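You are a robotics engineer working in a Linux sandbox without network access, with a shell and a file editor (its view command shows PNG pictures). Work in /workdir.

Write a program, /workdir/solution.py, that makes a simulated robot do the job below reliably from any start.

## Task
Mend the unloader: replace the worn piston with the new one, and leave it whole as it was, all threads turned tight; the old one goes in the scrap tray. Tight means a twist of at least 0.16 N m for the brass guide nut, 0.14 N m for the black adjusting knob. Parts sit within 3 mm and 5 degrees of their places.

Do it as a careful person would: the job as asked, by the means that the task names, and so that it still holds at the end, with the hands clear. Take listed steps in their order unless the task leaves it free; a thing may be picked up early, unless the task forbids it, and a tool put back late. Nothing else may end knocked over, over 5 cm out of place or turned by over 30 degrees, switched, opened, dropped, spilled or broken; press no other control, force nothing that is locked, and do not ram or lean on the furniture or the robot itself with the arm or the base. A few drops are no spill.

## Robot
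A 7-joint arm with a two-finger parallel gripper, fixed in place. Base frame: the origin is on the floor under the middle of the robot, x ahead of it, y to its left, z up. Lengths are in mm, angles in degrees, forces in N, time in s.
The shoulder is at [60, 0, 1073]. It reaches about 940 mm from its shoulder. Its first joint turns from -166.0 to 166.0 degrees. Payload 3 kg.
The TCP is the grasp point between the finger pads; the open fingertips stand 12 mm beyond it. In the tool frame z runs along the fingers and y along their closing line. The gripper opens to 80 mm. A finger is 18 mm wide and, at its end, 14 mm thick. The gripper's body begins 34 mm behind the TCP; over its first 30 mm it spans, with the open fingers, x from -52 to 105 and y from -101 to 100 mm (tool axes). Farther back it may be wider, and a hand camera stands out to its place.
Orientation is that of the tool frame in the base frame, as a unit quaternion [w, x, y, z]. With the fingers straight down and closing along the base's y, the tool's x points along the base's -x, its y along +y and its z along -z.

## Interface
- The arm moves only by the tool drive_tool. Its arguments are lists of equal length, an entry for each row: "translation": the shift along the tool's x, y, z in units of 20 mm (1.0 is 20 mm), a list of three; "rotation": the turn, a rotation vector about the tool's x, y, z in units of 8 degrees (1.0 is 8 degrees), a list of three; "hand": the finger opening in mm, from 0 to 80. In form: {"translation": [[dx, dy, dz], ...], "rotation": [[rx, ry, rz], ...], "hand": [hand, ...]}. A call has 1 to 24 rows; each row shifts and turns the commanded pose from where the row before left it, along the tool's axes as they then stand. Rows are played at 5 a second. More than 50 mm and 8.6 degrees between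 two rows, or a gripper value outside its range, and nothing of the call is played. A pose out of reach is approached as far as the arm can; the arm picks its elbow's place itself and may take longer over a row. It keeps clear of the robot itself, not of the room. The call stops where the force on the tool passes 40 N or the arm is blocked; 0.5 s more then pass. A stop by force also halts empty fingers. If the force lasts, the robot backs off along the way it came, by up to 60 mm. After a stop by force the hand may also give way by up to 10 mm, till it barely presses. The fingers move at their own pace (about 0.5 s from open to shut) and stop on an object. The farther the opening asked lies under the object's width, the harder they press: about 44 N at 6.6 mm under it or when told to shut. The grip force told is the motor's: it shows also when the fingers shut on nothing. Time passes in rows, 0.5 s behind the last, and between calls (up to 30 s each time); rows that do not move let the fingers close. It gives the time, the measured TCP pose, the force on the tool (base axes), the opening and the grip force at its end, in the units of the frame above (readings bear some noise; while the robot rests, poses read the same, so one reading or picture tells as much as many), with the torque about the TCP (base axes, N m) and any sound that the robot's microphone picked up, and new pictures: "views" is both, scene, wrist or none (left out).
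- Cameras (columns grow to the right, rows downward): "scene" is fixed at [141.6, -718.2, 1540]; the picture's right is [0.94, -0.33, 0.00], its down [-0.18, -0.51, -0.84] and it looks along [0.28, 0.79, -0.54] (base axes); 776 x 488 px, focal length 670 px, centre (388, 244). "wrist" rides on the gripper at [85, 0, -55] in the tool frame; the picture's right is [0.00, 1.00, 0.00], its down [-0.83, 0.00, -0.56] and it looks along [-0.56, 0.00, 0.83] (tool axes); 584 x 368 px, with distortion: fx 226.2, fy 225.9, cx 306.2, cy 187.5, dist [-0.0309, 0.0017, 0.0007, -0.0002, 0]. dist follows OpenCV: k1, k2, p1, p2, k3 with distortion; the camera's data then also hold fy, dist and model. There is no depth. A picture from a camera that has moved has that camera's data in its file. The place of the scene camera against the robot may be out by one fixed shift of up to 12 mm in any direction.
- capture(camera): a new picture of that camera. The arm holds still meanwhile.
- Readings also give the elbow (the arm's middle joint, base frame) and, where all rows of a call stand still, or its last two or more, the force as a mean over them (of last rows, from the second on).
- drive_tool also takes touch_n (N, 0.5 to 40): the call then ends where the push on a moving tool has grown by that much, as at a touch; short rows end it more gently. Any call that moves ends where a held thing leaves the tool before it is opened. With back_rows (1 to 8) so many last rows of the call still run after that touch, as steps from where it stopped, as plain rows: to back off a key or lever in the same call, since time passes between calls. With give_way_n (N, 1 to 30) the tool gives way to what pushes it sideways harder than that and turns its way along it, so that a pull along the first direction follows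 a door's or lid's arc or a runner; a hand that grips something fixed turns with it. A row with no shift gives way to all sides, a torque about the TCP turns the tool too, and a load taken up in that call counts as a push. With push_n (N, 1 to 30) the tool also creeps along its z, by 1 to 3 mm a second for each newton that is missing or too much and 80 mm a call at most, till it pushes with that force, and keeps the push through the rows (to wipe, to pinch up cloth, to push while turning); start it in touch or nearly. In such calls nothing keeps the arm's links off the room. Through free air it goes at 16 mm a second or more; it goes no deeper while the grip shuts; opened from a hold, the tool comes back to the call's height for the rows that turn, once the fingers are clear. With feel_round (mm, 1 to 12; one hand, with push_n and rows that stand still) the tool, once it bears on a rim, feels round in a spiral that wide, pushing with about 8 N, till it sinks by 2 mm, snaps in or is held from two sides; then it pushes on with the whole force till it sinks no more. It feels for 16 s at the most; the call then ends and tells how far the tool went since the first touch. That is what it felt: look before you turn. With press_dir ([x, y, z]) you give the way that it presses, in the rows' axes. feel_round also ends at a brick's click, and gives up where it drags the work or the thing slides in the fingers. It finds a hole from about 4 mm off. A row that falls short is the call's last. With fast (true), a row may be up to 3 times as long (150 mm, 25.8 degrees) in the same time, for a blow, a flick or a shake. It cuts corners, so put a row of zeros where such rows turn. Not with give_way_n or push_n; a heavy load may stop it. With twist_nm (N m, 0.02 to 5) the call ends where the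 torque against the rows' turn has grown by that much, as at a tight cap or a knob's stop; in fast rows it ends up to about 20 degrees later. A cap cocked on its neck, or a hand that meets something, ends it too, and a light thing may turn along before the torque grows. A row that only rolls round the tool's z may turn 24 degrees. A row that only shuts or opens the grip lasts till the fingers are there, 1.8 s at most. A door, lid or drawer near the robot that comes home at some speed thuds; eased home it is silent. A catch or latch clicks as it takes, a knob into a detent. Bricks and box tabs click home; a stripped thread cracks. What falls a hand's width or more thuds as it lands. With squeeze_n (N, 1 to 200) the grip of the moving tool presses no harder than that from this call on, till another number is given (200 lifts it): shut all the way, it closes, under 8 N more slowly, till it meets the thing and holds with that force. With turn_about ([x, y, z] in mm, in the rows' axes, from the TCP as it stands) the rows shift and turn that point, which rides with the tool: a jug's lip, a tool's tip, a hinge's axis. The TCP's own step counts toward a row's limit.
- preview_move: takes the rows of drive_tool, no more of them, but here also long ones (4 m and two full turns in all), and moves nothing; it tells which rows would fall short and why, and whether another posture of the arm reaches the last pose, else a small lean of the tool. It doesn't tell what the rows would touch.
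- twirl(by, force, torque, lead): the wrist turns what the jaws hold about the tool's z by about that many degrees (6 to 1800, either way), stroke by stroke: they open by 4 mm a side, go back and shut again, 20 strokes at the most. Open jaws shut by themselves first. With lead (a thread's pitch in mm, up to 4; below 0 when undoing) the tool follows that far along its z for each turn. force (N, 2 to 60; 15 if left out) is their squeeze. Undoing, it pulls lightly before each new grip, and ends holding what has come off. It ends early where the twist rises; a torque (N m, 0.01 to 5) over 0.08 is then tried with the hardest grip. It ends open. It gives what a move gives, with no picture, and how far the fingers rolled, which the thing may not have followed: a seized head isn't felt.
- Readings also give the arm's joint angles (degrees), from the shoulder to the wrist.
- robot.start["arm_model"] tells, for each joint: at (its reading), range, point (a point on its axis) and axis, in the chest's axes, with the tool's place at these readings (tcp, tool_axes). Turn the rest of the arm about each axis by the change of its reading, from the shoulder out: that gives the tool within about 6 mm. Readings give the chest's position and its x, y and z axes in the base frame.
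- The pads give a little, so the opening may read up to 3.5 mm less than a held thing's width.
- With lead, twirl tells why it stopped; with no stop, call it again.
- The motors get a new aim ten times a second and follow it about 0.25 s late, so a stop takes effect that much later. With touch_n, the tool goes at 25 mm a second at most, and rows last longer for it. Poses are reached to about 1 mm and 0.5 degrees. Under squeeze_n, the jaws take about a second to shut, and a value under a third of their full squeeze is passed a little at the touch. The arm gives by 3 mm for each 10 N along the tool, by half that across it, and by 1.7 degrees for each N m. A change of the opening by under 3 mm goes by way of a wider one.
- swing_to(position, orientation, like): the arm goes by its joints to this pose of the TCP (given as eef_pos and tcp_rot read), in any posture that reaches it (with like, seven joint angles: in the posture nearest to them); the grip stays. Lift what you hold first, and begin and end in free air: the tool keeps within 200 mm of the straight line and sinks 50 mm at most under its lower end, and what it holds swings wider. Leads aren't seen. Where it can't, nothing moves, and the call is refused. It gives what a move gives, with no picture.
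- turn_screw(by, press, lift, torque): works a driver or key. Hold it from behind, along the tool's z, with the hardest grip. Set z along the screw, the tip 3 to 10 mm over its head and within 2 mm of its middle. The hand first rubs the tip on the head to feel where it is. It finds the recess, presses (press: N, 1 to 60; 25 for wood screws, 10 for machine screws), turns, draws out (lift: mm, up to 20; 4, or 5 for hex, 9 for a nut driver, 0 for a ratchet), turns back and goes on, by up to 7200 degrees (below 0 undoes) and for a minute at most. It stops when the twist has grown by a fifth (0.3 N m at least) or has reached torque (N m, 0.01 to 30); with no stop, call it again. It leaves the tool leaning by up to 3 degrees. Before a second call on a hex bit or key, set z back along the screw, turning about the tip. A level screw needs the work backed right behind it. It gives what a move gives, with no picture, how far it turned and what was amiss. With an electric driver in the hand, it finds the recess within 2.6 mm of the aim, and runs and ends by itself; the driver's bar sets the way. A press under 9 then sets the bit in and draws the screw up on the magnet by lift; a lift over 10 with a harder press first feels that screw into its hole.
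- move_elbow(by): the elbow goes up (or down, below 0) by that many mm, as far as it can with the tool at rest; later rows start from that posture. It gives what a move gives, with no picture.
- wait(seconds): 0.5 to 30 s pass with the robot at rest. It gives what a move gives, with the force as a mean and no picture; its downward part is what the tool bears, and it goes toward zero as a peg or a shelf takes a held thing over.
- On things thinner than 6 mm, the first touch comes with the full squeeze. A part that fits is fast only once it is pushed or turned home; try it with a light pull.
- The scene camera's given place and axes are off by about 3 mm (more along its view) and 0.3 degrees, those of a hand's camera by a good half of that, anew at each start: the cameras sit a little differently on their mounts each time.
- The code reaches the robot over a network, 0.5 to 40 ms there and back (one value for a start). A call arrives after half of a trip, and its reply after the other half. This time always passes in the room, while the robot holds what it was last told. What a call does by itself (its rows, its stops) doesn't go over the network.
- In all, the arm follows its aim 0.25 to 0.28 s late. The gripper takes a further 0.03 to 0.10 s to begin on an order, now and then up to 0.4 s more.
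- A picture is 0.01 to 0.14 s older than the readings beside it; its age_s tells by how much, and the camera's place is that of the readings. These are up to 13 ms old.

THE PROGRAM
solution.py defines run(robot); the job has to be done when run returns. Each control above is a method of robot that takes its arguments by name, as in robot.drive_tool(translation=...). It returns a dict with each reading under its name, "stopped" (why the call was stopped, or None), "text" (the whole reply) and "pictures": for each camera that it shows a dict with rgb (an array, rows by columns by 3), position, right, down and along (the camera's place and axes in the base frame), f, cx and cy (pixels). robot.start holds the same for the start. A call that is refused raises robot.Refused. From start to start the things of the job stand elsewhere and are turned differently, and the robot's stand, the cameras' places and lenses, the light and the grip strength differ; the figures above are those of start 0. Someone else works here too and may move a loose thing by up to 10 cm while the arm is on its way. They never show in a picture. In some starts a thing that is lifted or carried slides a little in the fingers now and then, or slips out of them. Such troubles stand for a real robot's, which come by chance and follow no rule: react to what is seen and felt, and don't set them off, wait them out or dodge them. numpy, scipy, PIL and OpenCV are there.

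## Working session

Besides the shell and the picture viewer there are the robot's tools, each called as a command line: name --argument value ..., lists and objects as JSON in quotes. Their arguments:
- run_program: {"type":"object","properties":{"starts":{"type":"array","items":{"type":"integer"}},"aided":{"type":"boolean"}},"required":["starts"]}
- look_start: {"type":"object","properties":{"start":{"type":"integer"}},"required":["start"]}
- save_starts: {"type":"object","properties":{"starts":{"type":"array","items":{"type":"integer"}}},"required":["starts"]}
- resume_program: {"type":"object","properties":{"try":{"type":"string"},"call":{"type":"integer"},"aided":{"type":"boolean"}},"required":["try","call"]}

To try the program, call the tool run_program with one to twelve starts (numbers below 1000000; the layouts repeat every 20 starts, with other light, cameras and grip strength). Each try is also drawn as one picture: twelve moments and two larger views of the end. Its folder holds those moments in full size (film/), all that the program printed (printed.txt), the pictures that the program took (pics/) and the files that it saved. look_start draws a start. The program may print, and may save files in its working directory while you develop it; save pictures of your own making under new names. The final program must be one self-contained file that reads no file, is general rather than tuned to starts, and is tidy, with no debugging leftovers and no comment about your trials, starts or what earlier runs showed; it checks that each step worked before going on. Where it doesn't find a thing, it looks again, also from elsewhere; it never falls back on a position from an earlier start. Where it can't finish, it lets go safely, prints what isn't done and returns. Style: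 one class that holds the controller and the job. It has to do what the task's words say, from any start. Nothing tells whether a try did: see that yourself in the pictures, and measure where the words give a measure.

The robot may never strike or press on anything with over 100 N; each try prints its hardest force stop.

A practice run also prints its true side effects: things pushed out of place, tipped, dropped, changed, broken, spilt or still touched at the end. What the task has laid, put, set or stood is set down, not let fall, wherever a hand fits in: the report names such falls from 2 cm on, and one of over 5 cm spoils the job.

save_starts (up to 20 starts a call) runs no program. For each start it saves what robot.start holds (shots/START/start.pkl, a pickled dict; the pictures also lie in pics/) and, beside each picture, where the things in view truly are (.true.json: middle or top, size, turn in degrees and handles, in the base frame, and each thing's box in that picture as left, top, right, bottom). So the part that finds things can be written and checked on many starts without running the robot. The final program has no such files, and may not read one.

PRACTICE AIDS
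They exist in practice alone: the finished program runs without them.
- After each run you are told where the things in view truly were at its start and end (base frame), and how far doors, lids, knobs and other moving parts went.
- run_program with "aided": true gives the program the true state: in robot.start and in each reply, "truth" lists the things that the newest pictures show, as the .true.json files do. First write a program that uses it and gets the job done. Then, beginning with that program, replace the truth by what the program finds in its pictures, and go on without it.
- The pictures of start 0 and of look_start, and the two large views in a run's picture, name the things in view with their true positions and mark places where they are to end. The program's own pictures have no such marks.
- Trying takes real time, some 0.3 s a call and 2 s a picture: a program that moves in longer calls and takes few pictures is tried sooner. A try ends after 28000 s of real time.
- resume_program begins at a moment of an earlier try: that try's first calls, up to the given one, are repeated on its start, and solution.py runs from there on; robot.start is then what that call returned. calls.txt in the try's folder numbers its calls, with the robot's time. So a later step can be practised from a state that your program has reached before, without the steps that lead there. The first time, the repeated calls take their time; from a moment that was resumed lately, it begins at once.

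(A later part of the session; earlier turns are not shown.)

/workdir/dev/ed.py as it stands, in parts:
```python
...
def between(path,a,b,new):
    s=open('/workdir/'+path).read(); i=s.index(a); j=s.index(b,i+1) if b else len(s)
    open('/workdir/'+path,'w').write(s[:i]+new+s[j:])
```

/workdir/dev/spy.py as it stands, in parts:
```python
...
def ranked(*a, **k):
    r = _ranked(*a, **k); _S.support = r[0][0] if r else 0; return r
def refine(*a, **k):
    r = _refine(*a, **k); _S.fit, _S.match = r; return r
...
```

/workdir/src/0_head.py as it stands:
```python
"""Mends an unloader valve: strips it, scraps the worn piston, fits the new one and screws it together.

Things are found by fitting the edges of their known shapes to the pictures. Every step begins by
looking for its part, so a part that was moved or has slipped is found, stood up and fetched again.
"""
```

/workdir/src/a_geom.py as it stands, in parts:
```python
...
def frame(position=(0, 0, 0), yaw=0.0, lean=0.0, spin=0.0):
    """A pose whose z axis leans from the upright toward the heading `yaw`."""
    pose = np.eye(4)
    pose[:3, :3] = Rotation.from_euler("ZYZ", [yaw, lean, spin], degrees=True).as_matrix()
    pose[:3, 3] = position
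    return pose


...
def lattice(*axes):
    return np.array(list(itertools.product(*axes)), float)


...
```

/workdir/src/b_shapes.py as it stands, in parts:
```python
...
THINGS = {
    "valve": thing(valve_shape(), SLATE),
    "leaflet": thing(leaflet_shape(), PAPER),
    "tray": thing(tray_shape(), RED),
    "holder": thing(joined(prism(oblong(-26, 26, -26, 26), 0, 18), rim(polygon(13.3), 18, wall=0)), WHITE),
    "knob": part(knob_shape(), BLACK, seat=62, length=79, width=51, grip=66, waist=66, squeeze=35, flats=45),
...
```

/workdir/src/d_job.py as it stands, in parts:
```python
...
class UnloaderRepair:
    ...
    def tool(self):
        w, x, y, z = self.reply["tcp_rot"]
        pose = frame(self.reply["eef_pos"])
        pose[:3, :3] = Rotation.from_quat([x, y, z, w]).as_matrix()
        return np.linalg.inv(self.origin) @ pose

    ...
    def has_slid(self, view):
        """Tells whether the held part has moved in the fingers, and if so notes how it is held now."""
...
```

```bash
cd /workdir; cat dev/spy.py; echo ------; cat dev/t15.py; echo ------; cat dev/vu.py; echo -----; cat dev/ed.py; cat dev/build.sh; ls runs
```

```text
# ======== dev instrumentation
import pickle as _pk, time as _tm, builtins as _bi, traceback as _tb
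np.set_printoptions(suppress=True, precision=1, linewidth=200)
_f = open('log.txt', 'w'); _S = Record(job=None, truth={}, n=0, depth=0, calls=0)
_NAMES = {'new piston':'new piston','worn piston':'worn piston','black adjusting knob':'knob','blue spring':'spring','white thrust collar':'collar','brass guide nut':'nut','scrap':'tray'}
def _log(*a):
    _bi.print('%4.0f' % _S.job.reply['time_s'] + ' ' * _S.depth, *a, file=_f); _f.flush()
def print(*a):
    _log('PRINT', *a); _bi.print(*a)
def _pose(n, p):
    m = outward(p, THINGS[n].middle); return f"{m} lean {leaning(p):.0f} hd {heading(p[:,2] if 6<leaning(p)<174 else p[:,0]):.0f}"
def _true(n):
    t = _S.truth.get(n)
    return f"TRUE {inward(_S.job.origin, t.get('centre', t.get('top')))} tilt {t.get('tilt')} yaw {t.get('yaw')}" if t else ''
def _fmt(v):
    if isinstance(v, Record): return 'view'
    if isinstance(v, np.ndarray) and v.shape == (4, 4): return f"P{v[:3,3]}"
    if isinstance(v, (list, tuple)): return '(' + ','.join(_fmt(x) for x in v) + ')'
    if isinstance(v, float): return '%.1f' % v
    return str(v)
def _wrap(name, enter=False):
    fn = getattr(UnloaderRepair, name, None)
    if fn is None: return
    def w(self, *a, **k):
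        if enter: _log('>', name, *map(_fmt, a), 'call', _S.calls)
        _S.depth += 1; t = _tm.process_time()
        try: r = fn(self, *a, **k)
        finally: _S.depth -= 1
        x = ''
        if name in ('sight', 'study', 'find_fixture'): x = 's=%.2f ' % _S.support + _pose(a[0], self.places[a[0]]) + ' ' + _true(a[0])
        if name == 'has_slid': x = 'm=%.2f ' % _S.match + _pose(self.held, self.tool @ self.grasp) + ' fit ' + _pose(self.held, _S.fit) + ' ' + _true(self.held)
        if name in ('lower', 'turn', 'close_fingers', 'comes_free'): x = f"{station_of(self.tool)} F{self.reply['force']} Tz{self.reply['torque'][2]} w{self.reply['gripper_width']} g{self.reply['finger_force']}"
        if name == 'calibrate': x = f"{self.origin[:3,3]} {heading(self.origin[:,0]):.2f} {self.mount[:3,3]} " + _true('knob')
        if not enter or x: _log(name, *map(_fmt, a), '->', _fmt(r), x, '[%.0fs]' % (_tm.process_time() - t) if _tm.process_time() - t > 3 else '')
        return r
    setattr(UnloaderRepair, name, w)
for _n in 'sight study find_fixture has_slid lower turn close_fingers comes_free calibrate plan_grasp plan_set_down spot_is_free plan_drag'.split(): _wrap(_n)
for _n in 'take_off put_on pick_up set_down insert screw_on unscrew drag'.split(): _wrap(_n, True)
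_scan, _ranked, _refine, _search, _spot = scan, ranked, refine, search, spot_valve
def scan(*a, **k):
    r = _scan(*a, **k); _S.support = r.max(); return r
def ranked(*a, **k):
    r = _ranked(*a, **k); _S.support = r[0][0] if r else 0; return r
def refine(*a, **k):
    r = _refine(*a, **k); _S.fit, _S.match = r; return r
def search(view, shape, *a, **k):
    t = _tm.process_time(); r = _search(view, shape, *a, **k)
    _log('search', [(round(float(s), 2), outward(p, shape.middle).round().tolist(), round(leaning(p))) for s, p in r[:4]], '%.0fs' % (_tm.process_time() - t)); return r
def spot_valve(*a):
    r = _spot(*a); _log('spot_valve %.2f' % r[0], _fmt(r[1])); return r
_look = UnloaderRepair.look
def _look2(self):
    v = _look(self); _S.n += 1
    _pk.dump(dict(rgb=self.reply['pictures']['wrist']['rgb'], lens=v.lens, camera=v.camera, tool=self.tool, w=self.reply['gripper_width'], places=self.places, held=self.held, grasp=self.grasp, origin=self.origin, truth=_S.truth), open('v%03d.pkl' % _S.n, 'wb'))
    _log('look', _S.n, station_of(self.tool)); return v
UnloaderRepair.look = _look2
_ta = UnloaderRepair.track_aim
def _ta2(self, asked, height_known):
    if height_known and np.linalg.norm(self.reply['force']) < 2: _bi.print(*(self.tool - asked)[:3, 3], *Rotation.from_matrix(self.tool[:3, :3] @ asked[:3, :3].T).as_rotvec(degrees=True), file=open('aim.txt', 'a'))
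    _ta(self, asked, height_known)
UnloaderRepair.track_aim = _ta2
class _Robot:
    def __init__(s, r): s.r = r; s.start = r.start; s.Refused = r.Refused; s.seen = set()
    def __getattr__(s, n):
        def f(**k):
            if n == 'drive_tool': k = _tamper(s.r, k)
            o = getattr(s.r, n)(**k); _S.calls += 1
            for t in o.get('truth') or []:
                if t['name'] in _NAMES: _S.truth[_NAMES[t['name']]] = t
            e = [l for l in o['text'].split('\n') if l.split(':')[0] not in ('time_s','eef_pos','tcp_rot','force','mean force','torque','gripper_width','finger_force','joint angles','elbow','chest position','chest axes','pictures','truth','stops so far',"joints allow a turn about the tool's z of")]
            e = ' | '.join(e)
            if e and 'as was asked' not in e and 'amount asked' not in e and (n != 'preview_move' or 'short' in e): _log('  *', n, e[:300])
            s.seen.add(e)
            return o
        return f
def _tamper(r, k): return k
def run(robot):
    _S.job = UnloaderRepair(_Robot(robot))
    try: _S.job.mend()
    except Exception: _log(_tb.format_exc()); raise
------
from vu import *
from collections import defaultdict
rng=np.random.default_rng(0); R=defaultdict(list)
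def fit(v,name,grasp):
    shape,axes,expected=THINGS[name],v.tool[:3,:3],v.tool@grasp
    leanings=[v.tool@frame(lean=l)@grasp for l in range(-12,13,2)]
    shifts=lattice(range(-3,4),[0],range(-3,15))@axes.T
    starts=[expected]+[p for _,p in ranked([v],shape,leanings,shifts,1)[:3]]
    fits=[refine([v],shape,s,[2,.3,3,0,4,0,0],axes=axes) for s in starts]
    return max(fits,key=lambda f:f[1]-.015*np.linalg.norm(f[0][:3,3]-expected[:3,3]))
for f in sorted(glob.glob('/workdir/runs/020*/v*.pkl')):
    c=pickle.load(open(f,'rb'))
    if not c['held']: continue
    v=U(f); n=c['held']; g=c['grasp']; row=[]
    for d in (np.eye(4),frame([0,0,-4]),frame([0,0,-10]),frame([2,0,-3],0,rng.choice([-5,5]))):
        p,m=fit(v,n,d@g); e=(np.linalg.inv(v.tool)@p-g)[:3,3]; row+=[e[0],e[2],m]
    R[n].append(row)
for n,a in R.items():
    a=np.array(a); print(n,len(a)); print('  mean',a.mean(0)); print('  sd  ',a.std(0)); print('  min ',a.min(0)); print('  max ',a.max(0))
------
import sys,glob,os,pickle,time; sys.path.insert(0,'/workdir/dev')
from ortho import tile
for f in ('a_geom','b_shapes','c_hand','d_job'): exec(compile(open(f'/workdir/src/{f}.py').read(),f'/workdir/src/{f}.py','exec'))
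np.set_printoptions(suppress=True,precision=2,linewidth=180)
def U(f,n=None):
    if n is not None: f=f'/workdir/runs/{f}/v{n:03d}.pkl'
    c=pickle.load(open(f,'rb')); l=c['lens']
    v=make_view(dict(rgb=c['rgb'],f=l[0],fy=l[1],cx=l[2],cy=l[3],dist=l[4:]),c['camera'],[(FINGER_BULK,c['tool']@np.diag([1,s,1,1])@frame([0,c['w']/2,0])) for s in (1,-1)])
    v.c=c; v.name=f.split('runs/')[1][:-4]; v.tool=c['tool']; return v
def oth(v,name): return [(THINGS[n],p) for n,p in v.c['places'].items() if n not in (name,v.c['held'])]
def true(v,n): t=v.c['truth'][n]; return inward(v.c['origin'],t['centre']),t.get('tilt'),t.get('yaw')
def draw(v,items,size=380,h=None):
    px=[outline(v,*it)[1:] for it in items]; n=np.concatenate([p[1] for p in px]); px=np.concatenate([p[0] for p in px])
    if not len(px): return np.zeros((size,size,3),np.uint8)
    c=(px.min(0)+px.max(0))/2; h=h or (px.max(0)-px.min(0)).max()/2+14; s=size/2/h
    M=np.array([[s,0,size/2-s*c[0]],[0,s,size/2-s*c[1]]])
    im=cv2.warpAffine(v.c['rgb'][:,:,::-1],M,(size,size),flags=cv2.INTER_CUBIC); im=(255*(im/255.)**.6).astype(np.uint8)
    sh,cl=nearest_edges(v,px,n,1)
    for p,g in zip(px@M[:,:2].T+M[:,2],cl*np.exp(-.5*sh**2)): cv2.circle(im,tuple(np.round(p*4).astype(int)),5,(0,int(255*g),int(255*(1-g))),-1,cv2.LINE_AA,2)
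    cv2.putText(im,v.name,(4,14),0,.45,(0,255,255),1)
    return im
def whole(v,s=1.25):
    im=cv2.resize((255*(v.c['rgb'][:,:,::-1]/255.)**.7).astype(np.uint8),None,fx=s,fy=s,interpolation=cv2.INTER_CUBIC); cv2.putText(im,v.name,(4,14),0,.45,(0,255,255),1); return im
-----
def sub(path,*pairs):
    s=open('/workdir/'+path).read()
    for a,b in zip(pairs[::2],pairs[1::2]):
        assert s.count(a)==1,(s.count(a),a)
        s=s.replace(a,b)
    open('/workdir/'+path,'w').write(s)
def between(path,a,b,new):
    s=open('/workdir/'+path).read(); i=s.index(a); j=s.index(b,i+1) if b else len(s)
    open('/workdir/'+path,'w').write(s[:i]+new+s[j:])
#!/bin/sh
# usage: dev/build.sh [extra dev files...]
cd /workdir; cat src/0_head.py src/a_geom.py src/b_shapes.py src/c_hand.py src/d_job.py "$@" > solution.py; python -m py_compile solution.py; wc -l solution.py
003_start15
004_start15
005_start15
006_start15
007_start15
008_start15
009_start15
010_start15
011_start15
012_start15
013_start15
014_start15
015_start0
015_start1
015_start6
015_start8
016_start10
016_start11
016_start12
016_start13
016_start14
016_start16
016_start2
016_start3
016_start4
016_start5
016_start7
016_start9
017_start15
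018_start15
018_start6
019_start23
019_start26
020_start20
020_start21
020_start22
020_start24
020_start25
020_start26
020_start27
020_start28
020_start29
020_start37
020_start38
020_start39
021_start24
021_start29
```

View /workdir/start0/pics/000_scene.png

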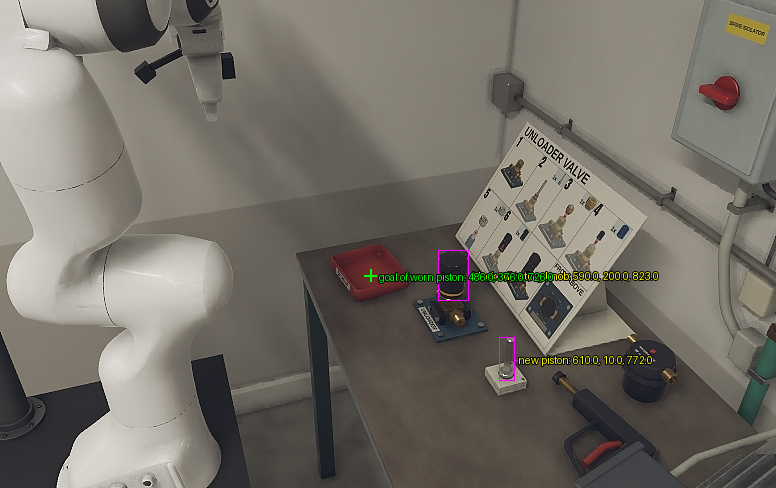

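```bash
cd /workdir/dev; python - <<'E'
from ed import *
between('src/d_job.py','    def has_slid','    # ------------------------------------------------------------ picking up','''    def has_slid(self, view):
        """Tells whether the held part has moved in the fingers, and if so notes how it is held now."""
        shape, axes, expected = THINGS[self.held], self.tool[:3, :3], self.tool @ self.grasp
        leanings = [self.tool @ frame(lean=lean) @ self.grasp for lean in range(-12, 13, 2)]
        shifts = lattice(range(-3, 4), [0], range(-3, 15)) @ axes.T
        starts = [expected] + [pose for _, pose in ranked([view], shape, leanings, shifts, 1)[:3]]
        fits = [refine([view], shape, start, [2, 0.3, 3, 0, 4, 0, 0], axes=axes) for start in starts]
        pose, match = max(fits, key=lambda fit: fit[1] - 0.015 * np.linalg.norm((fit[0] - expected)[:3, 3]))
        if match < 0.4 or (abs((pose - expected)[:3, 3] @ axes) < [1.8, 1.8, 3]).all():
            return False
        self.grasp = np.linalg.inv(self.tool) @ pose
        return True

''')
E
cd ..; dev/build.sh
```

```text
1087 solution.py
```

run_program --starts '[110,111,112,113,114,115,116,117,118,119,103,104]'

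```text
start 110: the program ran to its end; ended at 763 s after 389 calls; force stops 0; side effects: none; picture: runs/022_start110/film.png
truly, at the start (base frame, mm): new piston middle [660.0, 60.0, 772.0], turned -90.0 degrees; black adjusting knob middle [640.0, 250.0, 823.0], turned -90.0 degrees; scrap top [624.0, 421.0, 726.0], turned -69.0 degrees
truly, at the end (base frame, mm): black adjusting knob middle [640.0, 250.0, 823.0], turned -89.0 degrees; worn piston middle [625.0, 421.0, 772.0], turned -90.0 degrees; scrap top [624.0, 421.0, 726.0], turned -69.0 degrees; scrap tray middle [624.0, 421.0, 737.0], turned -69.0 degrees; unloader leaflet middle [837.0, 351.0, 855.0], turned -89.0 degrees
The unloader is mended.

start 111: the program ran to its end; ended at 704 s after 379 calls; force stops 0; side effects: none; picture: runs/022_start111/film.png
truly, at the start (base frame, mm): new piston middle [610.0, 110.0, 772.0], turned -90.0 degrees; black adjusting knob middle [590.0, 300.0, 823.0], turned -90.0 degrees; scrap top [494.0, 495.0, 726.0], turned -116.0 degrees
truly, at the end (base frame, mm): black adjusting knob middle [590.0, 300.0, 823.0], turned -91.0 degrees; worn piston middle [496.0, 497.0, 772.0], turned -90.0 degrees; scrap top [494.0, 495.0, 726.0], turned -116.0 degrees; scrap tray middle [494.0, 495.0, 737.0], turned -116.0 degrees; unloader leaflet middle [792.0, 368.0, 855.0], turned -84.0 degrees
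The unloader is mended.

start 112: the program ran to its end; ended at 727 s after 389 calls; force stops 0; side effects: none; picture: runs/022_start112/film.png
truly, at the start (base frame, mm): new piston middle [660.0, 10.0, 772.0], turned -90.0 degrees; black adjusting knob middle [640.0, 200.0, 823.0], turned -90.0 degrees; scrap top [570.0, 364.0, 726.0], turned -100.0 degrees; brass hose nipple middle [470.0, -262.0, 739.0], turned -50.0 degrees
truly, at the end (base frame, mm): black adjusting knob middle [640.0, 200.0, 824.0], turned -88.0 degrees; worn piston middle [573.0, 368.0, 772.0], turned -91.0 degrees; scrap top [570.0, 364.0, 726.0], turned -100.0 degrees; scrap tray middle [570.0, 364.0, 737.0], turned -100.0 degrees; unloader leaflet middle [867.0, 224.0, 855.0], turned -92.0 degrees
Setback: the hand is caught on its way up
Setback: the hand is caught on its way up
Setback: the spring slipped out of the fingers
The unloader is mended.

start 113: the program ran to its end; ended at 701 s after 372 calls; force stops 0; side effects: none; picture: runs/022_start113/film.png
truly, at the start (base frame, mm): new piston middle [710.0, 110.0, 772.0], turned -90.0 degrees; black adjusting knob middle [690.0, 300.0, 823.0], turned -90.0 degrees; scrap top [651.0, 504.0, 726.0], turned -87.0 degrees; brass hose nipple middle [520.0, -162.0, 739.0], turned -50.0 degrees; brass hose union middle [660.0, -194.0, 737.0], turned -110.0 degrees
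truly, at the end (base frame, mm): black adjusting knob middle [690.0, 300.0, 823.0], turned -89.0 degrees; worn piston middle [652.0, 506.0, 772.0], turned -90.0 degrees; scrap top [651.0, 504.0, 726.0], turned -87.0 degrees; unloader leaflet middle [901.0, 318.0, 855.0], turned -85.0 degrees; scrap tray middle [651.0, 504.0, 737.0], turned -87.0 degrees
The unloader is mended.

start 114: the program ran to its end; ended at 896 s after 433 calls; force stops 3, the hardest at 42 N; side effects: none; picture: runs/022_start114/film.png
truly, at the start (base frame, mm): new piston middle [560.0, 160.0, 772.0], turned -90.0 degrees; black adjusting knob middle [540.0, 350.0, 823.0], turned -90.0 degrees; scrap top [459.0, 510.0, 726.0], turned -93.0 degrees
truly, at the end (base frame, mm): black adjusting knob middle [540.0, 350.0, 824.0], turned -90.0 degrees; worn piston middle [459.0, 513.0, 772.0], turned -90.0 degrees; scrap top [459.0, 510.0, 726.0], turned -93.0 degrees; scrap tray middle [459.0, 510.0, 737.0], turned -93.0 degrees; unloader leaflet middle [744.0, 369.0, 855.0], turned -95.0 degrees
Setback: the collar slipped out of the fingers
The unloader is mended.

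start 115: the program ran to its end; ended at 851 s after 428 calls; force stops 1, the hardest at 40 N; side effects: none; picture: runs/022_start115/film.png
truly, at the start (base frame, mm): new piston middle [560.0, 160.0, 772.0], turned -90.0 degrees; black adjusting knob middle [540.0, 350.0, 823.0], turned -90.0 degrees; scrap top [462.0, 520.0, 726.0], turned -83.0 degrees
truly, at the end (base frame, mm): black adjusting knob middle [540.0, 350.0, 824.0], turned -90.0 degrees; worn piston middle [463.0, 522.0, 772.0], turned -90.0 degrees; scrap top [462.0, 520.0, 726.0], turned -83.0 degrees; scrap tray middle [462.0, 520.0, 737.0], turned -83.0 degrees; unloader leaflet middle [767.0, 425.0, 855.0], turned -91.0 degrees
Setback: the collar slipped out of the fingers
The unloader is mended.

start 116: the program ran to its end; ended at 719 s after 379 calls; force stops 0; side effects: none; picture: runs/022_start116/film.png
truly, at the start (base frame, mm): new piston middle [560.0, 110.0, 772.0], turned -90.0 degrees; black adjusting knob middle [540.0, 300.0, 823.0], turned -90.0 degrees; scrap top [485.0, 493.0, 726.0], turned -119.0 degrees; scrap tray middle [485.0, 493.0, 737.0], turned -119.0 degrees; unloader leaflet middle [756.0, 395.0, 855.0], turned -91.0 degrees
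truly, at the end (base frame, mm): black adjusting knob middle [540.0, 300.0, 823.0], turned -90.0 degrees; worn piston middle [485.0, 493.0, 772.0], turned -90.0 degrees; scrap top [485.0, 493.0, 726.0], turned -119.0 degrees; scrap tray middle [485.0, 493.0, 737.0], turned -119.0 degrees; unloader leaflet middle [756.0, 395.0, 855.0], turned -91.0 degrees
The unloader is mended.

start 117: the program ran to its end; ended at 748 s after 386 calls; force stops 2, the hardest at 42 N; side effects: none; picture: runs/022_start117/film.png
truly, at the start (base frame, mm): new piston middle [560.0, 60.0, 772.0], turned -90.0 degrees; black adjusting knob middle [540.0, 250.0, 823.0], turned -90.0 degrees; scrap top [511.0, 441.0, 726.0], turned -85.0 degrees; black spray gun middle [603.0, -87.0, 738.0], turned -80.0 degrees; brass hose nipple middle [370.0, -212.0, 739.0], turned -50.0 degrees; brass hose union middle [510.0, -244.0, 737.0], turned -110.0 degrees; black filter housing middle [770.0, -34.0, 766.0], turned -90.0 degrees
truly, at the end (base frame, mm): black adjusting knob middle [540.0, 250.0, 823.0], turned -92.0 degrees; worn piston middle [512.0, 443.0, 772.0], turned -90.0 degrees; scrap top [511.0, 441.0, 726.0], turned -85.0 degrees; unloader leaflet middle [722.0, 343.0, 855.0], turned -90.0 degrees; scrap tray middle [511.0, 441.0, 737.0], turned -85.0 degrees
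The unloader is mended.

start 118: the program ran to its end; ended at 833 s after 403 calls; force stops 2, the hardest at 42 N; side effects: none; picture: runs/022_start118/film.png
truly, at the start (base frame, mm): new piston middle [560.0, 110.0, 772.0], turned -90.0 degrees; black adjusting knob middle [540.0, 300.0, 823.0], turned -90.0 degrees; scrap top [440.0, 512.0, 726.0], turned -94.0 degrees; scrap tray middle [440.0, 512.0, 737.0], turned -94.0 degrees
truly, at the end (base frame, mm): black adjusting knob middle [540.0, 300.0, 824.0], turned -83.0 degrees; worn piston middle [441.0, 512.0, 772.0], turned -90.0 degrees; scrap top [440.0, 512.0, 726.0], turned -94.0 degrees; unloader leaflet middle [751.0, 352.0, 855.0], turned -93.0 degrees; scrap tray middle [440.0, 512.0, 737.0], turned -94.0 degrees
The unloader is mended.

start 119: the program ran to its end; ended at 782 s after 398 calls; force stops 0; side effects: none; picture: runs/022_start119/film.png
truly, at the start (base frame, mm): new piston middle [610.0, 10.0, 772.0], turned -90.0 degrees; black adjusting knob middle [590.0, 200.0, 823.0], turned -90.0 degrees; scrap top [472.0, 408.0, 726.0], turned -71.0 degrees; scrap tray middle [472.0, 408.0, 737.0], turned -71.0 degrees
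truly, at the end (base frame, mm): black adjusting knob middle [590.0, 200.0, 823.0], turned -90.0 degrees; worn piston middle [473.0, 409.0, 772.0], turned -90.0 degrees; scrap top [472.0, 408.0, 726.0], turned -71.0 degrees; scrap tray middle [472.0, 408.0, 737.0], turned -71.0 degrees; unloader leaflet middle [811.0, 291.0, 855.0], turned -88.0 degrees
The unloader is mended.

start 103: the program ran to its end; ended at 727 s after 391 calls; force stops 0; side effects: none; picture: runs/022_start103/film.png
truly, at the start (base frame, mm): new piston middle [610.0, 160.0, 772.0], turned -90.0 degrees; black adjusting knob middle [590.0, 350.0, 823.0], turned -90.0 degrees; scrap top [500.0, 554.0, 726.0], turned -124.0 degrees; brass hose nipple middle [420.0, -112.0, 739.0], turned -50.0 degrees; black spray gun middle [653.0, 13.0, 738.0], turned -80.0 degrees; brass hose union middle [560.0, -144.0, 737.0], turned -110.0 degrees; black filter housing middle [820.0, 67.0, 766.0], turned -90.0 degrees
truly, at the end (base frame, mm): black adjusting knob middle [590.0, 350.0, 823.0], turned -90.0 degrees; worn piston middle [502.0, 554.0, 772.0], turned -93.0 degrees; scrap top [500.0, 554.0, 726.0], turned -124.0 degrees; unloader leaflet middle [789.0, 434.0, 855.0], turned -93.0 degrees; scrap tray middle [500.0, 554.0, 737.0], turned -124.0 degrees
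The unloader is mended.

start 104: the program ran to its end; ended at 751 s after 381 calls; force stops 0; side effects: none; picture: runs/022_start104/film.png
truly, at the start (base frame, mm): new piston middle [610.0, 210.0, 772.0], turned -90.0 degrees; black adjusting knob middle [590.0, 400.0, 823.0], turned -90.0 degrees; scrap top [530.0, 580.0, 726.0], turned -76.0 degrees; brass hose nipple middle [420.0, -62.0, 739.0], turned -50.0 degrees; brass hose union middle [560.0, -94.0, 737.0], turned -110.0 degrees
truly, at the end (base frame, mm): black adjusting knob middle [590.0, 400.0, 824.0], turned -90.0 degrees; worn piston middle [530.0, 581.0, 772.0], turned -90.0 degrees; scrap top [530.0, 580.0, 726.0], turned -76.0 degrees; scrap tray middle [530.0, 580.0, 737.0], turned -76.0 degrees; unloader leaflet middle [800.0, 478.0, 855.0], turned -91.0 degrees
The unloader is mended.
```

```bash
cd /workdir/runs; ls 022_start117 | head; head -c 1500 022_start117/calls.txt; echo; for s in 114 115 117 118; do echo == $s; grep -n -i "force" 022_start$s/calls.txt | cut -c1-260 | head; done
```

```text
calls.txt
film
film.png
pics
printed.txt
solution.py
1 9.8 s drive_tool
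2 13.7 s drive_tool
3 17.6 s drive_tool
4 18.4 s drive_tool
5 21.1 s drive_tool
6 21.9 s drive_tool
7 23.4 s drive_tool
8 24.1 s drive_tool
9 27.3 s drive_tool
10 28.0 s drive_tool
11 31.1 s drive_tool
12 31.8 s drive_tool
13 36.8 s drive_tool
14 37.5 s drive_tool
15 39.6 s drive_tool
16 40.4 s drive_tool
17 43.5 s drive_tool
18 44.2 s drive_tool
19 47.0 s drive_tool
20 47.7 s drive_tool
21 52.8 s drive_tool
22 53.5 s drive_tool
23 56.3 s drive_tool
24 57.0 s drive_tool
25 60.3 s drive_tool
26 61.0 s drive_tool
27 69.7 s drive_tool
28 71.2 s drive_tool
29 73.0 s drive_tool
30 73.7 s drive_tool
31 75.3 s drive_tool
32 76.3 s drive_tool
33 78.2 s drive_tool
34 80.3 s drive_tool
35 81.2 s drive_tool
36 82.2 s drive_tool
37 83.3 s drive_tool
38 85.8 s drive_tool
39 86.7 s drive_tool
40 87.6 s drive_tool
41 90.2 s drive_tool
42 91.8 s drive_tool
43 94.3 s drive_tool
44 95.2 s drive_tool
45 96.2 s drive_tool
46 98.7 s drive_tool
47 99.8 s drive_tool
48 102.4 s drive_tool
49 103.4 s drive_tool
50 104.3 s drive_tool
51 106.8 s drive_tool
52 108.5 s drive_tool
53 111.0 s drive_tool
54 112.1 s drive_tool
55 113.0 s drive_tool
56 115.6 s drive_tool
57 117.2 s drive_tool
58 119.7 s drive_tool
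59 121.1 s drive_tool
60 122.0 s drive_tool
61 124.5 s drive_tool
62 126.2 s drive_tool
63 128.5 s drive_tool
64 131.4 s drive_tool
65 133.1 s drive_tool
66 133.2 s preview_move
67 136.9 s drive_tool
68 141.8 s drive_tool
69 142.5 s drive_tool
70 146.2 s drive_tool
71 149.5 s driv
== 114
== 115
== 117
== 118
```

View /workdir/runs/022_start114/film.png

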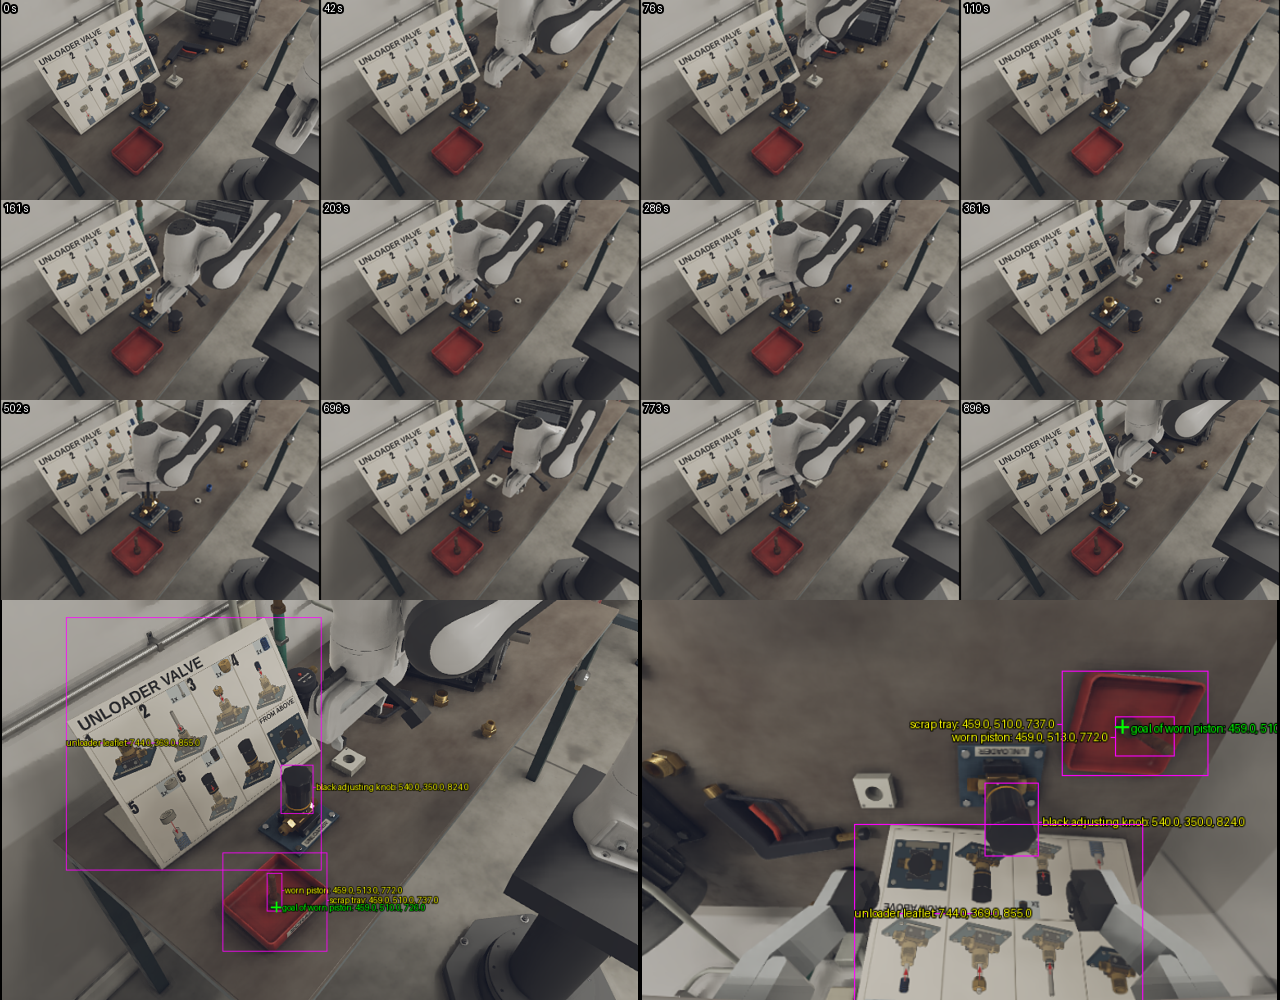

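```bash
cd /workdir; cp solution.py dev/solution_022.py; dev/build.sh dev/spy.py
```

```text
1169 solution.py
```

run_program --starts '[112,114,115,117,118]' --aided true

```text
start 112: the program ran to its end; ended at 769 s after 394 calls; force stops 0; side effects: none; picture: runs/023_start112/film.png
truly, at the start (base frame, mm): new piston middle [660.0, 10.0, 772.0], turned -90.0 degrees; black adjusting knob middle [640.0, 200.0, 823.0], turned -90.0 degrees; scrap top [570.0, 364.0, 726.0], turned -100.0 degrees; brass hose nipple middle [470.0, -262.0, 739.0], turned -50.0 degrees
truly, at the end (base frame, mm): black adjusting knob middle [640.0, 200.0, 823.0], turned -89.0 degrees; worn piston middle [571.0, 365.0, 772.0], turned -90.0 degrees; scrap top [570.0, 364.0, 726.0], turned -100.0 degrees; scrap tray middle [570.0, 364.0, 737.0], turned -100.0 degrees; unloader leaflet middle [867.0, 224.0, 855.0], turned -92.0 degrees
The unloader is mended.

start 114: the program ran to its end; ended at 818 s after 419 calls; force stops 0; side effects: none; picture: runs/023_start114/film.png
truly, at the start (base frame, mm): new piston middle [560.0, 160.0, 772.0], turned -90.0 degrees; black adjusting knob middle [540.0, 350.0, 823.0], turned -90.0 degrees; scrap top [459.0, 510.0, 726.0], turned -93.0 degrees
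truly, at the end (base frame, mm): black adjusting knob middle [540.0, 350.0, 823.0], turned -90.0 degrees; worn piston middle [459.0, 513.0, 772.0], turned -90.0 degrees; scrap top [459.0, 510.0, 726.0], turned -93.0 degrees; scrap tray middle [459.0, 510.0, 737.0], turned -93.0 degrees; unloader leaflet middle [744.0, 369.0, 855.0], turned -95.0 degrees
Setback: the collar slipped out of the fingers
The unloader is mended.

start 115: the program ran to its end; ended at 1065 s after 557 calls; force stops 0; side effects: none; picture: runs/023_start115/film.png
truly, at the start (base frame, mm): new piston middle [560.0, 160.0, 772.0], turned -90.0 degrees; black adjusting knob middle [540.0, 350.0, 823.0], turned -90.0 degrees; scrap top [462.0, 520.0, 726.0], turned -83.0 degrees
truly, at the end (base frame, mm): new piston middle [539.0, 350.0, 808.0], turned -122.0 degrees; blue spring middle [540.0, 350.0, 825.0], turned -90.0 degrees; white thrust collar middle [539.0, 349.0, 845.0], turned -90.0 degrees; brass guide nut middle [540.0, 350.0, 800.0], turned -90.0 degrees; black adjusting knob middle [393.0, 57.0, 761.0], turned 112.0 degrees; worn piston middle [463.0, 522.0, 772.0], turned -90.0 degrees; scrap top [462.0, 520.0, 726.0], turned -83.0 degrees; scrap tray middle [462.0, 520.0, 737.0], turned -83.0 degrees; unloader leaflet middle [767.0, 425.0, 855.0], turned -91.0 degrees
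Setback: the spring is no longer where it was
Setback: the knob does not go in
Setback: the knob does not come to rest where it should
Setback: the knob does not come to rest where it should
Setback: the knob does not come to rest where it should
Setback: the knob does not come to rest where it should
Setback: the knob does not come to rest where it should
Setback: the knob does not come to rest where it should
Setback: the knob does not come to rest where it should
Setback: the knob does not come to rest where it should
Setback: the knob does not come to rest where it should
Setback: the knob does not come to rest where it should
Setback: the knob does not come to rest where it should
Setback: the knob does not come to rest where it should
Setback: the knob does not come to rest where it should
Setback: the knob does not come to rest where it should
Setback: the knob does not come to rest where it should
Setback: the knob does not come to rest where it should
Setback: the knob does not come to rest where it should
Setback: the knob does not come to rest where it should
Setback: the knob does not come to rest where it should
Not done: fit the knob; see that the worn piston is in the tray

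start 117: the program ran to its end; ended at 708 s after 378 calls; force stops 0; side effects: none; picture: runs/023_start117/film.png
truly, at the start (base frame, mm): new piston middle [560.0, 60.0, 772.0], turned -90.0 degrees; black adjusting knob middle [540.0, 250.0, 823.0], turned -90.0 degrees; scrap top [511.0, 441.0, 726.0], turned -85.0 degrees; black spray gun middle [603.0, -87.0, 738.0], turned -80.0 degrees; brass hose nipple middle [370.0, -212.0, 739.0], turned -50.0 degrees; brass hose union middle [510.0, -244.0, 737.0], turned -110.0 degrees; black filter housing middle [770.0, -34.0, 766.0], turned -90.0 degrees
truly, at the end (base frame, mm): black adjusting knob middle [540.0, 250.0, 823.0], turned -93.0 degrees; worn piston middle [511.0, 442.0, 772.0], turned -90.0 degrees; scrap top [511.0, 441.0, 726.0], turned -85.0 degrees; unloader leaflet middle [722.0, 343.0, 855.0], turned -90.0 degrees; scrap tray middle [511.0, 441.0, 737.0], turned -85.0 degrees
The unloader is mended.

start 118: the program ran to its end; ended at 811 s after 404 calls; force stops 0; side effects: none; picture: runs/023_start118/film.png
truly, at the start (base frame, mm): new piston middle [560.0, 110.0, 772.0], turned -90.0 degrees; black adjusting knob middle [540.0, 300.0, 823.0], turned -90.0 degrees; scrap top [440.0, 512.0, 726.0], turned -94.0 degrees; scrap tray middle [440.0, 512.0, 737.0], turned -94.0 degrees
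truly, at the end (base frame, mm): black adjusting knob middle [540.0, 300.0, 823.0], turned -91.0 degrees; worn piston middle [440.0, 515.0, 772.0], turned -90.0 degrees; scrap top [440.0, 512.0, 726.0], turned -94.0 degrees; unloader leaflet middle [751.0, 352.0, 855.0], turned -93.0 degrees; scrap tray middle [440.0, 512.0, 737.0], turned -94.0 degrees
The unloader is mended.
```

```bash
cd /workdir/runs; grep -n "put_on knob" 023_start115/log.txt | head -2; awk '/put_on collar/{f=1} f' 023_start115/log.txt | cut -c1-230 | head -120
```

```text
247: 668 > put_on knob call 348
 626 > put_on collar call 324
 629  look 53 [-124.2 -159.6  154.7    0.1    0.2]
 629  sight collar P[-120.4 -159.6    0. ] view -> True s=0.55 [-120.5 -159.6    5.5] lean 0 hd 0 TRUE [-120.1 -159.8    5.4] tilt 0 yaw -90.0 
 629  > pick_up collar call 326
 629   plan_grasp collar -> ([-120.5 -159.6   15.     0.     0. ],45.0)  
 639   lower [-120.5 -159.6   37.     0.     0. ] 0 -> 1.2 [-120.9 -158.4   38.2    0.1    0.2] F[-0.1, -0.1, 1.5] Tz-0.01 w44.8 g0.0 
 640   look 54 [-120.8 -158.4   38.3    0.1    0.2]
 640   sight collar P[-120.5 -159.6    0. ] view -> True s=0.56 [-120.2 -159.5    5.5] lean 0 hd -0 TRUE [-120.1 -159.8    5.4] tilt 0 yaw -90.0 
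 643   lower [-120.2 -159.5   15.     0.     0. ] 8 -> 1.2 [-120.8 -159.1   16.2    0.1    0.2] F[0.5, -0.2, -0.4] Tz-0.02 w44.8 g0.0 
 644   look 55 [-120.7 -159.    16.3    0.1    0.2]
 644   sight collar P[-120.2 -159.5    0. ] view -> True s=0.57 [-120.1 -159.4    5.5] lean 0 hd -0 TRUE [-120.1 -159.8    5.4] tilt 0 yaw -90.0 
 645   close_fingers collar -> None [-120.5 -159.1   16.5   -0.    -0.1] F[0.0, 0.8, -0.3] Tz-0.04 w24.1 g25.9 
 645  > insert call 337
 657   look 56 [  0.8   1.6 161.8  -0.   -0.1]
 657   has_slid view -> False m=0.58 [  1.5   1.6 151. ] lean 0 hd -0 fit [ -0.2   1.6 152.1] lean 2 hd -0 TRUE [  0.9   1.2 151.4] tilt 0 yaw -90.0 
 663   lower [ -0.6  -0.  129.3   0.    0.2] 120 -> 4.3 [  0.4   0.2 133.6  -0.    0.1] F[-0.4, 0.3, 0.0] Tz0.0 w24.1 g25.7 
 664 > put_on collar call 344
 668  look 57 [  0.2   0.9 155.5  -0.    0.1]
 668  sight collar P[  0.   0. 117.] view -> True s=0.44 [  0.  -0. 123.] lean 0 hd 0 TRUE [ -0.1   0.2 123.4] tilt 0 yaw -90.0 
 668 > put_on knob call 348
 670  look 58 [-118.4   -1.1  157.5   -0.1    0. ]
 670  sight knob P[-119.     0.2    0. ] view -> True s=0.36 [-119.6   -0.    39.5] lean 0 hd 68 TRUE [-119.1    0.2   39.4] tilt 0 yaw 113.0 
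 670  > pick_up knob call 350
 670   plan_grasp knob -> ([-119.6   -0.    66.     0.6    0. ],71.0)  
 676   lower [-119.6   -0.   105.     0.6    0. ] 0 -> 0.9 [-118.8    0.6  105.9    0.5    0. ] F[-0.2, 1.2, 0.3] Tz0.03 w71.3 g0.0 
 676   look 59 [-118.8    0.6  105.9    0.5    0. ]
 676   sight knob P[-119.6   -0.     0. ] view -> True s=0.43 [-119.     0.3   39.5] lean 0 hd 68 TRUE [-119.1    0.2   39.4] tilt 0 yaw 113.0 
 680   lower [-119.     0.3   66.     0.6    0. ] 8 -> -0.8 [-118.6    0.3   65.2    0.5    0. ] F[-0.7, 0.4, -0.4] Tz0.03 w71.3 g0.1 
 681   look 60 [-118.6    0.2   65.1    0.5    0. ]
 681   sight knob P[-119.     0.3    0. ] view -> True s=0.41 [-119.3    0.1   39.5] lean 0 hd 68 TRUE [-119.1    0.2   39.4] tilt 0 yaw 113.0 
 683   close_fingers knob -> None [-118.6    0.3   65.1    0.5    0. ] F[-0.3, 0.2, 0.1] Tz0.02 w50.5 g34.9 
 683  > insert call 360
 695   look 61 [ -1.9  -6.5 212.5 157.1  -0.4]
 695   has_slid view -> False m=0.26 [ -2.   -7.9 186.9] lean 3 hd -136 fit [ -0.9  -9.  176.3] lean 3 hd -136 TRUE [-11.1  -9.8 173.4] tilt 19 yaw -90.0 
 698   lower [ -0.6   0.2 127.6 157.4  -0. ] 120 -> 87.3 [ -1.6  -3.8 214.9 156.9   0. ] F[-1.7, 0.6, 2.0] Tz0.01 w51.7 g39.9 
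 700   lower [  0.4   0.2 127.6 157.4  -0. ] 120 -> 87.3 [ -1.   -3.7 214.9 156.7   0.2] F[-0.2, -0.6, -0.2] Tz0.03 w51.7 g39.8 
 702   lower [ -0.1   1.1 127.6 157.4  -0. ] 120 -> 87.5 [ -1.1  -3.1 215.1 157.2   0.1] F[0.3, -0.2, -0.5] Tz-0.06 w51.7 g39.5 
 705   lower [ -1.1   1.1 127.6 157.4  -0. ] 120 -> 87.2 [ -1.1  -3.5 214.8 157.2   0.2] F[-0.5, 0.5, 0.1] Tz0.01 w51.7 g39.6 
 707   lower [ -1.6   0.2 127.6 157.4  -0. ] 120 -> 87.6 [ -1.4  -1.6 215.2 157.2   0.1] F[0.5, -0.3, 0.4] Tz0.0 w51.7 g39.8 
 709   lower [ -1.1  -0.6 127.6 157.4  -0. ] 120 -> 87.4 [ -1.8  -2.8 215.  157.3   0. ] F[-0.1, 0.1, -0.1] Tz0.03 w51.7 g39.4 
 712   lower [ -0.1  -0.6 127.6 157.4  -0. ] 120 -> 87.5 [ -0.   -3.6 215.1 157.2   0.1] F[-0.3, -0.5, -0.6] Tz0.01 w51.7 g39.7 
 714   lower [  1.4   0.2 127.6 157.4  -0. ] 120 -> 87.7 [  1.6  -2.3 215.3 157.2   0.1] F[-1.0, -0.8, 0.0] Tz0.04 w51.8 g38.9 
 716   lower [  1.    1.4 127.6 157.4  -0. ] 120 -> 87.7 [  0.9  -0.2 215.3 157.2   0.1] F[-0.1, -0.6, 0.8] Tz0.0 w51.5 g39.4 
 718   lower [  0.    2.2 127.6 157.4  -0. ] 120 -> 87.6 [ -0.    0.3 215.2 157.2   0.1] F[0.3, -0.7, 0.4] Tz-0.02 w51.5 g39.4 
 721   lower [ -1.2   2.2 127.6 157.4  -0. ] 120 -> 87.5 [ -1.7   1.1 215.1 157.2   0.1] F[0.1, 0.2, 0.3] Tz0.02 w51.5 g40.3 
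 723   lower [ -2.2   1.4 127.6 157.4  -0. ] 120 -> 87.6 [ -1.8  -0.4 215.2 157.2   0.2] F[-1.0, -0.9, 0.6] Tz-0.02 w51.5 g38.9 
 726   lower [ -2.6   0.2 127.6 157.4  -0. ] 120 -> 87.7 [ -3.3  -0.5 215.3 157.2   0.2] F[-0.9, -0.7, 0.0] Tz0.0 w51.5 g38.9 
 728   lower [ -2.2  -0.9 127.6 157.4  -0. ] 120 -> 87.6 [ -2.7  -2.8 215.2 157.2   0. ] F[0.2, 0.4, -0.1] Tz-0.02 w51.5 g39.2 
 731   lower [ -1.2  -1.7 127.6 157.4  -0. ] 120 -> 87.7 [ -0.9  -2.5 215.3 157.7   0.1] F[0.5, -0.3, -0.6] Tz0.02 w51.5 g39.7 
 733   lower [  0.   -1.7 127.6 157.4  -0. ] 120 -> 87.8 [  0.2  -2.3 215.4 157.7   0.1] F[-0.3, -0.1, -0.6] Tz0.0 w51.5 g39.5 
 735   lower [  1.   -0.9 127.6 157.4  -0. ] 120 -> 87.6 [  0.5  -1.4 215.2 157.7   0.1] F[-0.6, -0.5, 0.0] Tz0.0 w51.5 g39.5 
 738   lower [  2.4   0.2 127.6 157.4  -0. ] 120 -> 87.8 [  1.8   0.4 215.4 157.7   0.1] F[-0.1, -0.1, 0.6] Tz-0.01 w51.5 g38.9 
 740   lower [  2.    1.7 127.6 157.4  -0. ] 120 -> 87.8 [  1.2   1.8 215.4 157.7   0.1] F[-0.3, 0.5, 0.7] Tz-0.02 w51.5 g39.2 
 743   lower [  0.9   2.8 127.6 157.4  -0. ] 120 -> 87.7 [  1.    2.2 215.3 157.2   0.1] F[1.2, -0.2, 0.2] Tz-0.02 w51.5 g39.9 
 745   lower [ -0.6   3.2 127.6 157.4  -0. ] 120 -> 87.8 [  0.2   3.5 215.4 157.2   0.1] F[-0.8, 0.2, 0.8] Tz0.02 w51.5 g38.9 
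 748   lower [ -2.1   2.8 127.6 157.4  -0. ] 120 -> 87.8 [ -2.4   3.5 215.4 157.2   0.1] F[-0.1, 0.2, 0.0] Tz-0.01 w51.5 g39.7 
 750   lower [ -3.2   1.7 127.6 157.4  -0. ] 120 -> 87.9 [ -2.9   1.7 215.5 157.2   0.1] F[0.0, 0.3, -0.2] Tz0.03 w51.5 g39.4 
 752   lower [ -3.6   0.2 127.6 157.4  -0. ] 120 -> 87.9 [ -3.8  -0.1 215.5 157.2   0.1] F[-0.4, -0.7, 0.4] Tz0.02 w51.5 g39.2 
 754   lower [ -3.2  -1.3 127.6 157.4  -0. ] 120 -> 87.8 [ -3.1  -1.5 215.4 157.2   0.1] F[0.2, -0.1, 0.7] Tz0.01 w51.5 g39.3 
 757   lower [ -2.1  -2.3 127.6 157.4  -0. ] 120 -> 87.7 [ -2.2  -2.4 215.3 157.7   0. ] F[-1.1, -0.7, -0.6] Tz0.0 w51.5 g39.7 
 759   lower [ -0.6  -2.8 127.6 157.4  -0. ] 120 -> 87.8 [ -0.6  -3.2 215.4 157.7   0. ] F[-0.2, -0.2, 1.8] Tz0.03 w51.5 g39.2 
 762   lower [  0.9  -2.3 127.6 157.4  -0. ] 120 -> 87.8 [  1.6  -2.  215.4 157.7   0. ] F[-0.5, 0.5, 1.0] Tz0.03 w51.5 g39.1 
 764   lower [  2.   -1.3 127.6 157.4  -0. ] 120 -> 87.7 [  2.3  -1.2 215.3 157.7   0. ] F[-1.2, 0.5, 0.0] Tz0.0 w51.5 g39.4 
 764 PRINT Setback: the knob does not go in
 764 > set_down call 422
 764  plan_set_down -> ([-120.    0.    0.],[-119.4    0.    65.1    0.     0. ])  
 769  look 62 [-120.1   -0.   211.3   -0.    -0.1]
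 769  has_slid view -> False m=0.31 [-120.7    0.1  185.7] lean 0 hd 67 fit [-113.8    0.2  176.2] lean 11 hd -179 TRUE [-110.1    7.2  169.4] tilt 25 yaw 114.0 
 769  spot_is_free [-120.    0.    0.] view -> True  
 776  lower [-119.4    0.    55.1    0.     0. ] 16 -> 32.4 [-118.4    0.7   87.5   -0.    -0.1] F[0.8, 0.4, 0.6] Tz-0.03 w51.5 g39.2 
 776 PRINT Setback: the knob does not come to rest where it should
 776 > set_down call 427
 776  plan_set_down -> ([-120.  -40.    0.],[-119.4  -40.    65.1    0.     0. ])  
 784  look 63 [-119.6  -38.6  209.2    0.1    0.1]
 784  has_slid view -> False m=0.22 [-120.3  -38.7  183.6] lean 0 hd 67 fit [-114.2  -38.7  174.7] lean 8 hd 179 TRUE [-110.1  -31.8  167.4] tilt 24 yaw 114.0 
 784  spot_is_free [-120.  -40.    0.] view -> True  
 791  lower [-119.4  -40.    55.1    0.     0. ] 16 -> 32.1 [-120.2  -40.3   87.2    0.1    0.1] F[0.0, 0.3, -0.5] Tz0.04 w51.6 g39.5 
 791 PRINT Setback: the knob does not come to rest where it should
 791 > set_down call 434
 791  plan_set_down -> ([-120.   40.    0.],[-119.4   40.    65.1    0.     0. ])  
 800  look 64 [-119.9   39.9  212.5   -0.    -0.1]
 800  has_slid view -> False m=0.23 [-120.5   40.   186.9] lean 0 hd 67 fit [-115.2   40.   181.8] lean 7 hd -178 TRUE [-111.1   47.2  171.4] tilt 23 yaw 114.0 
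 800  spot_is_free [-120.   40.    0.] view -> True  
 806  lower [-119.4   40.    55.1    0.     0. ] 16 -> 32.1 [-118.1   40.1   87.2   -0.    -0.1] F[-0.5, -0.4, 0.5] Tz-0.01 w51.6 g39.5 
 806 PRINT Setback: the knob does not come to rest where it should
 806 > set_down call 441
 806  plan_set_down -> ([-120.  -80.    0.],[-119.4  -80.    65.1    0.     0. ])  
 816  look 65 [-119.4  -80.3  210.1   -0.     0.1]
 816  has_slid view -> False m=0.16 [-120.1  -80.4  184.5] lean 0 hd 67 fit [-120.6  -80.4  172.7] lean 1 hd 67 TRUE [-111.1  -72.8  168.4] tilt 22 yaw 113.0 
 816  spot_is_free [-120.  -80.    0.] view -> True  
 823  lower [-119.4  -80.    55.1    0.     0. ] 16 -> 31.8 [-119.6  -78.6   86.9   -0.     0.1] F[-1.2, -0.4, 6.5] Tz0.01 w51.6 g38.5 
 823 PRINT Setback: the knob does not come to rest where it should
 823 > set_down call 448
 823  plan_set_down -> ([-120. -120.    0.],[-119.4 -120.    65.1    0.     0. ])  
 831  look 66 [-121.1 -120.2  209.7    0.1    0.1]
 831  has_slid view -> False m=0.15 [-121.8 -120.3  184.1] lean 0 hd 67 fit [-119.6 -120.3  170.8] lean 2 hd 67 TRUE [-114.1 -112.8  168.4] tilt 21 yaw 113.0 
 831  spot_is_free [-120. -120.    0.] view -> True  
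 838  lower [-119.4 -120.    55.1    0.     0. ] 16 -> 31.8 [-119.6 -121.2   86.9   -0.     0.1] F[0.7, 0.2, 0.9] Tz-0.01 w51.6 g38.7 
 838 PRINT Setback: the knob does not come to rest where it should
 838 > set_down call 455
 838  plan_set_down -> ([-150.  -20.    0.],[-149.4  -20.    65.1    0.     0. ])  
 847  look 67 [-150.1  -19.5  210.    -0.    -0.1]
 847  has_slid view -> False m=0.17 [-150.7  -19.4  184.4] lean 0 hd 67 fit [-146.4  -19.4  179.3] lean 4 hd 67 TRUE [-143.1  -11.8  168.4] tilt 21 yaw 113.0 
 847  spot_is_free [-150.  -20.    0.] view -> True  
 854  lower [-149.4  -20.    55.1    0.     0. ] 16 -> 31.9 [-149.5  -19.6   87.    -0.    -0.1] F[0.0, 0.3, -0.5] Tz-0.03 w51.6 g38.6 
 854 PRINT Setback: the knob does not come to rest where it should
 854 > set_down call 462
 854  plan_set_down -> ([-150.   20.    0.],[-149.4   20.    65.1    0.     0. ])  
 862  look 68 [-149.4   20.3  209.7   -0.    -0.1]
 862  has_slid view -> False m=0.20 [-150.    20.4  184.1] lean 0 hd 67 fit [-147.    20.4  170.8] lean 3 hd 67 TRUE [-142.1   27.2  168.4] tilt 20 yaw 113.0 
 862  spot_is_free [-150.   20.    0.] view -> True  
 869  lower [-149.4   20.    55.1    0.     0. ] 16 -> 31.8 [-149.1   20.7   86.9   -0.    -0.1] F[0.3, 0.6, 0.0] Tz-0.01 w51.2 g38.4 
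 869 PRINT Setback: the knob does not come to rest where it should
 869 > set_down call 469
 869  plan_set_down -> ([-120. -160.    0.],[-119.4 -160.    65.1    0.     0. ])  
 879  look 69 [-119.6 -160.2  208.9    0.1    0. ]
 879  has_slid view -> False m=0.15 [-120.3 -160.3  183.3] lean 0 hd 67 fit [-123.7 -160.3  179.5] lean 9 hd 1 TRUE [-113.1 -152.8  167.4] tilt 19 yaw 113.0 
 879  spot_is_free [-120. -160.    0.] view -> True  
 886  lower [-119.4 -160.    55.1    0.     0. ] 16 -> 31.9 [-119.7 -159.5   87.     0.1    0.1] F[-0.4, -0.6, 0.0] Tz-0.01 w51.2 g38.3 
 886 PRINT Setback: the knob does not come to rest where it should
```

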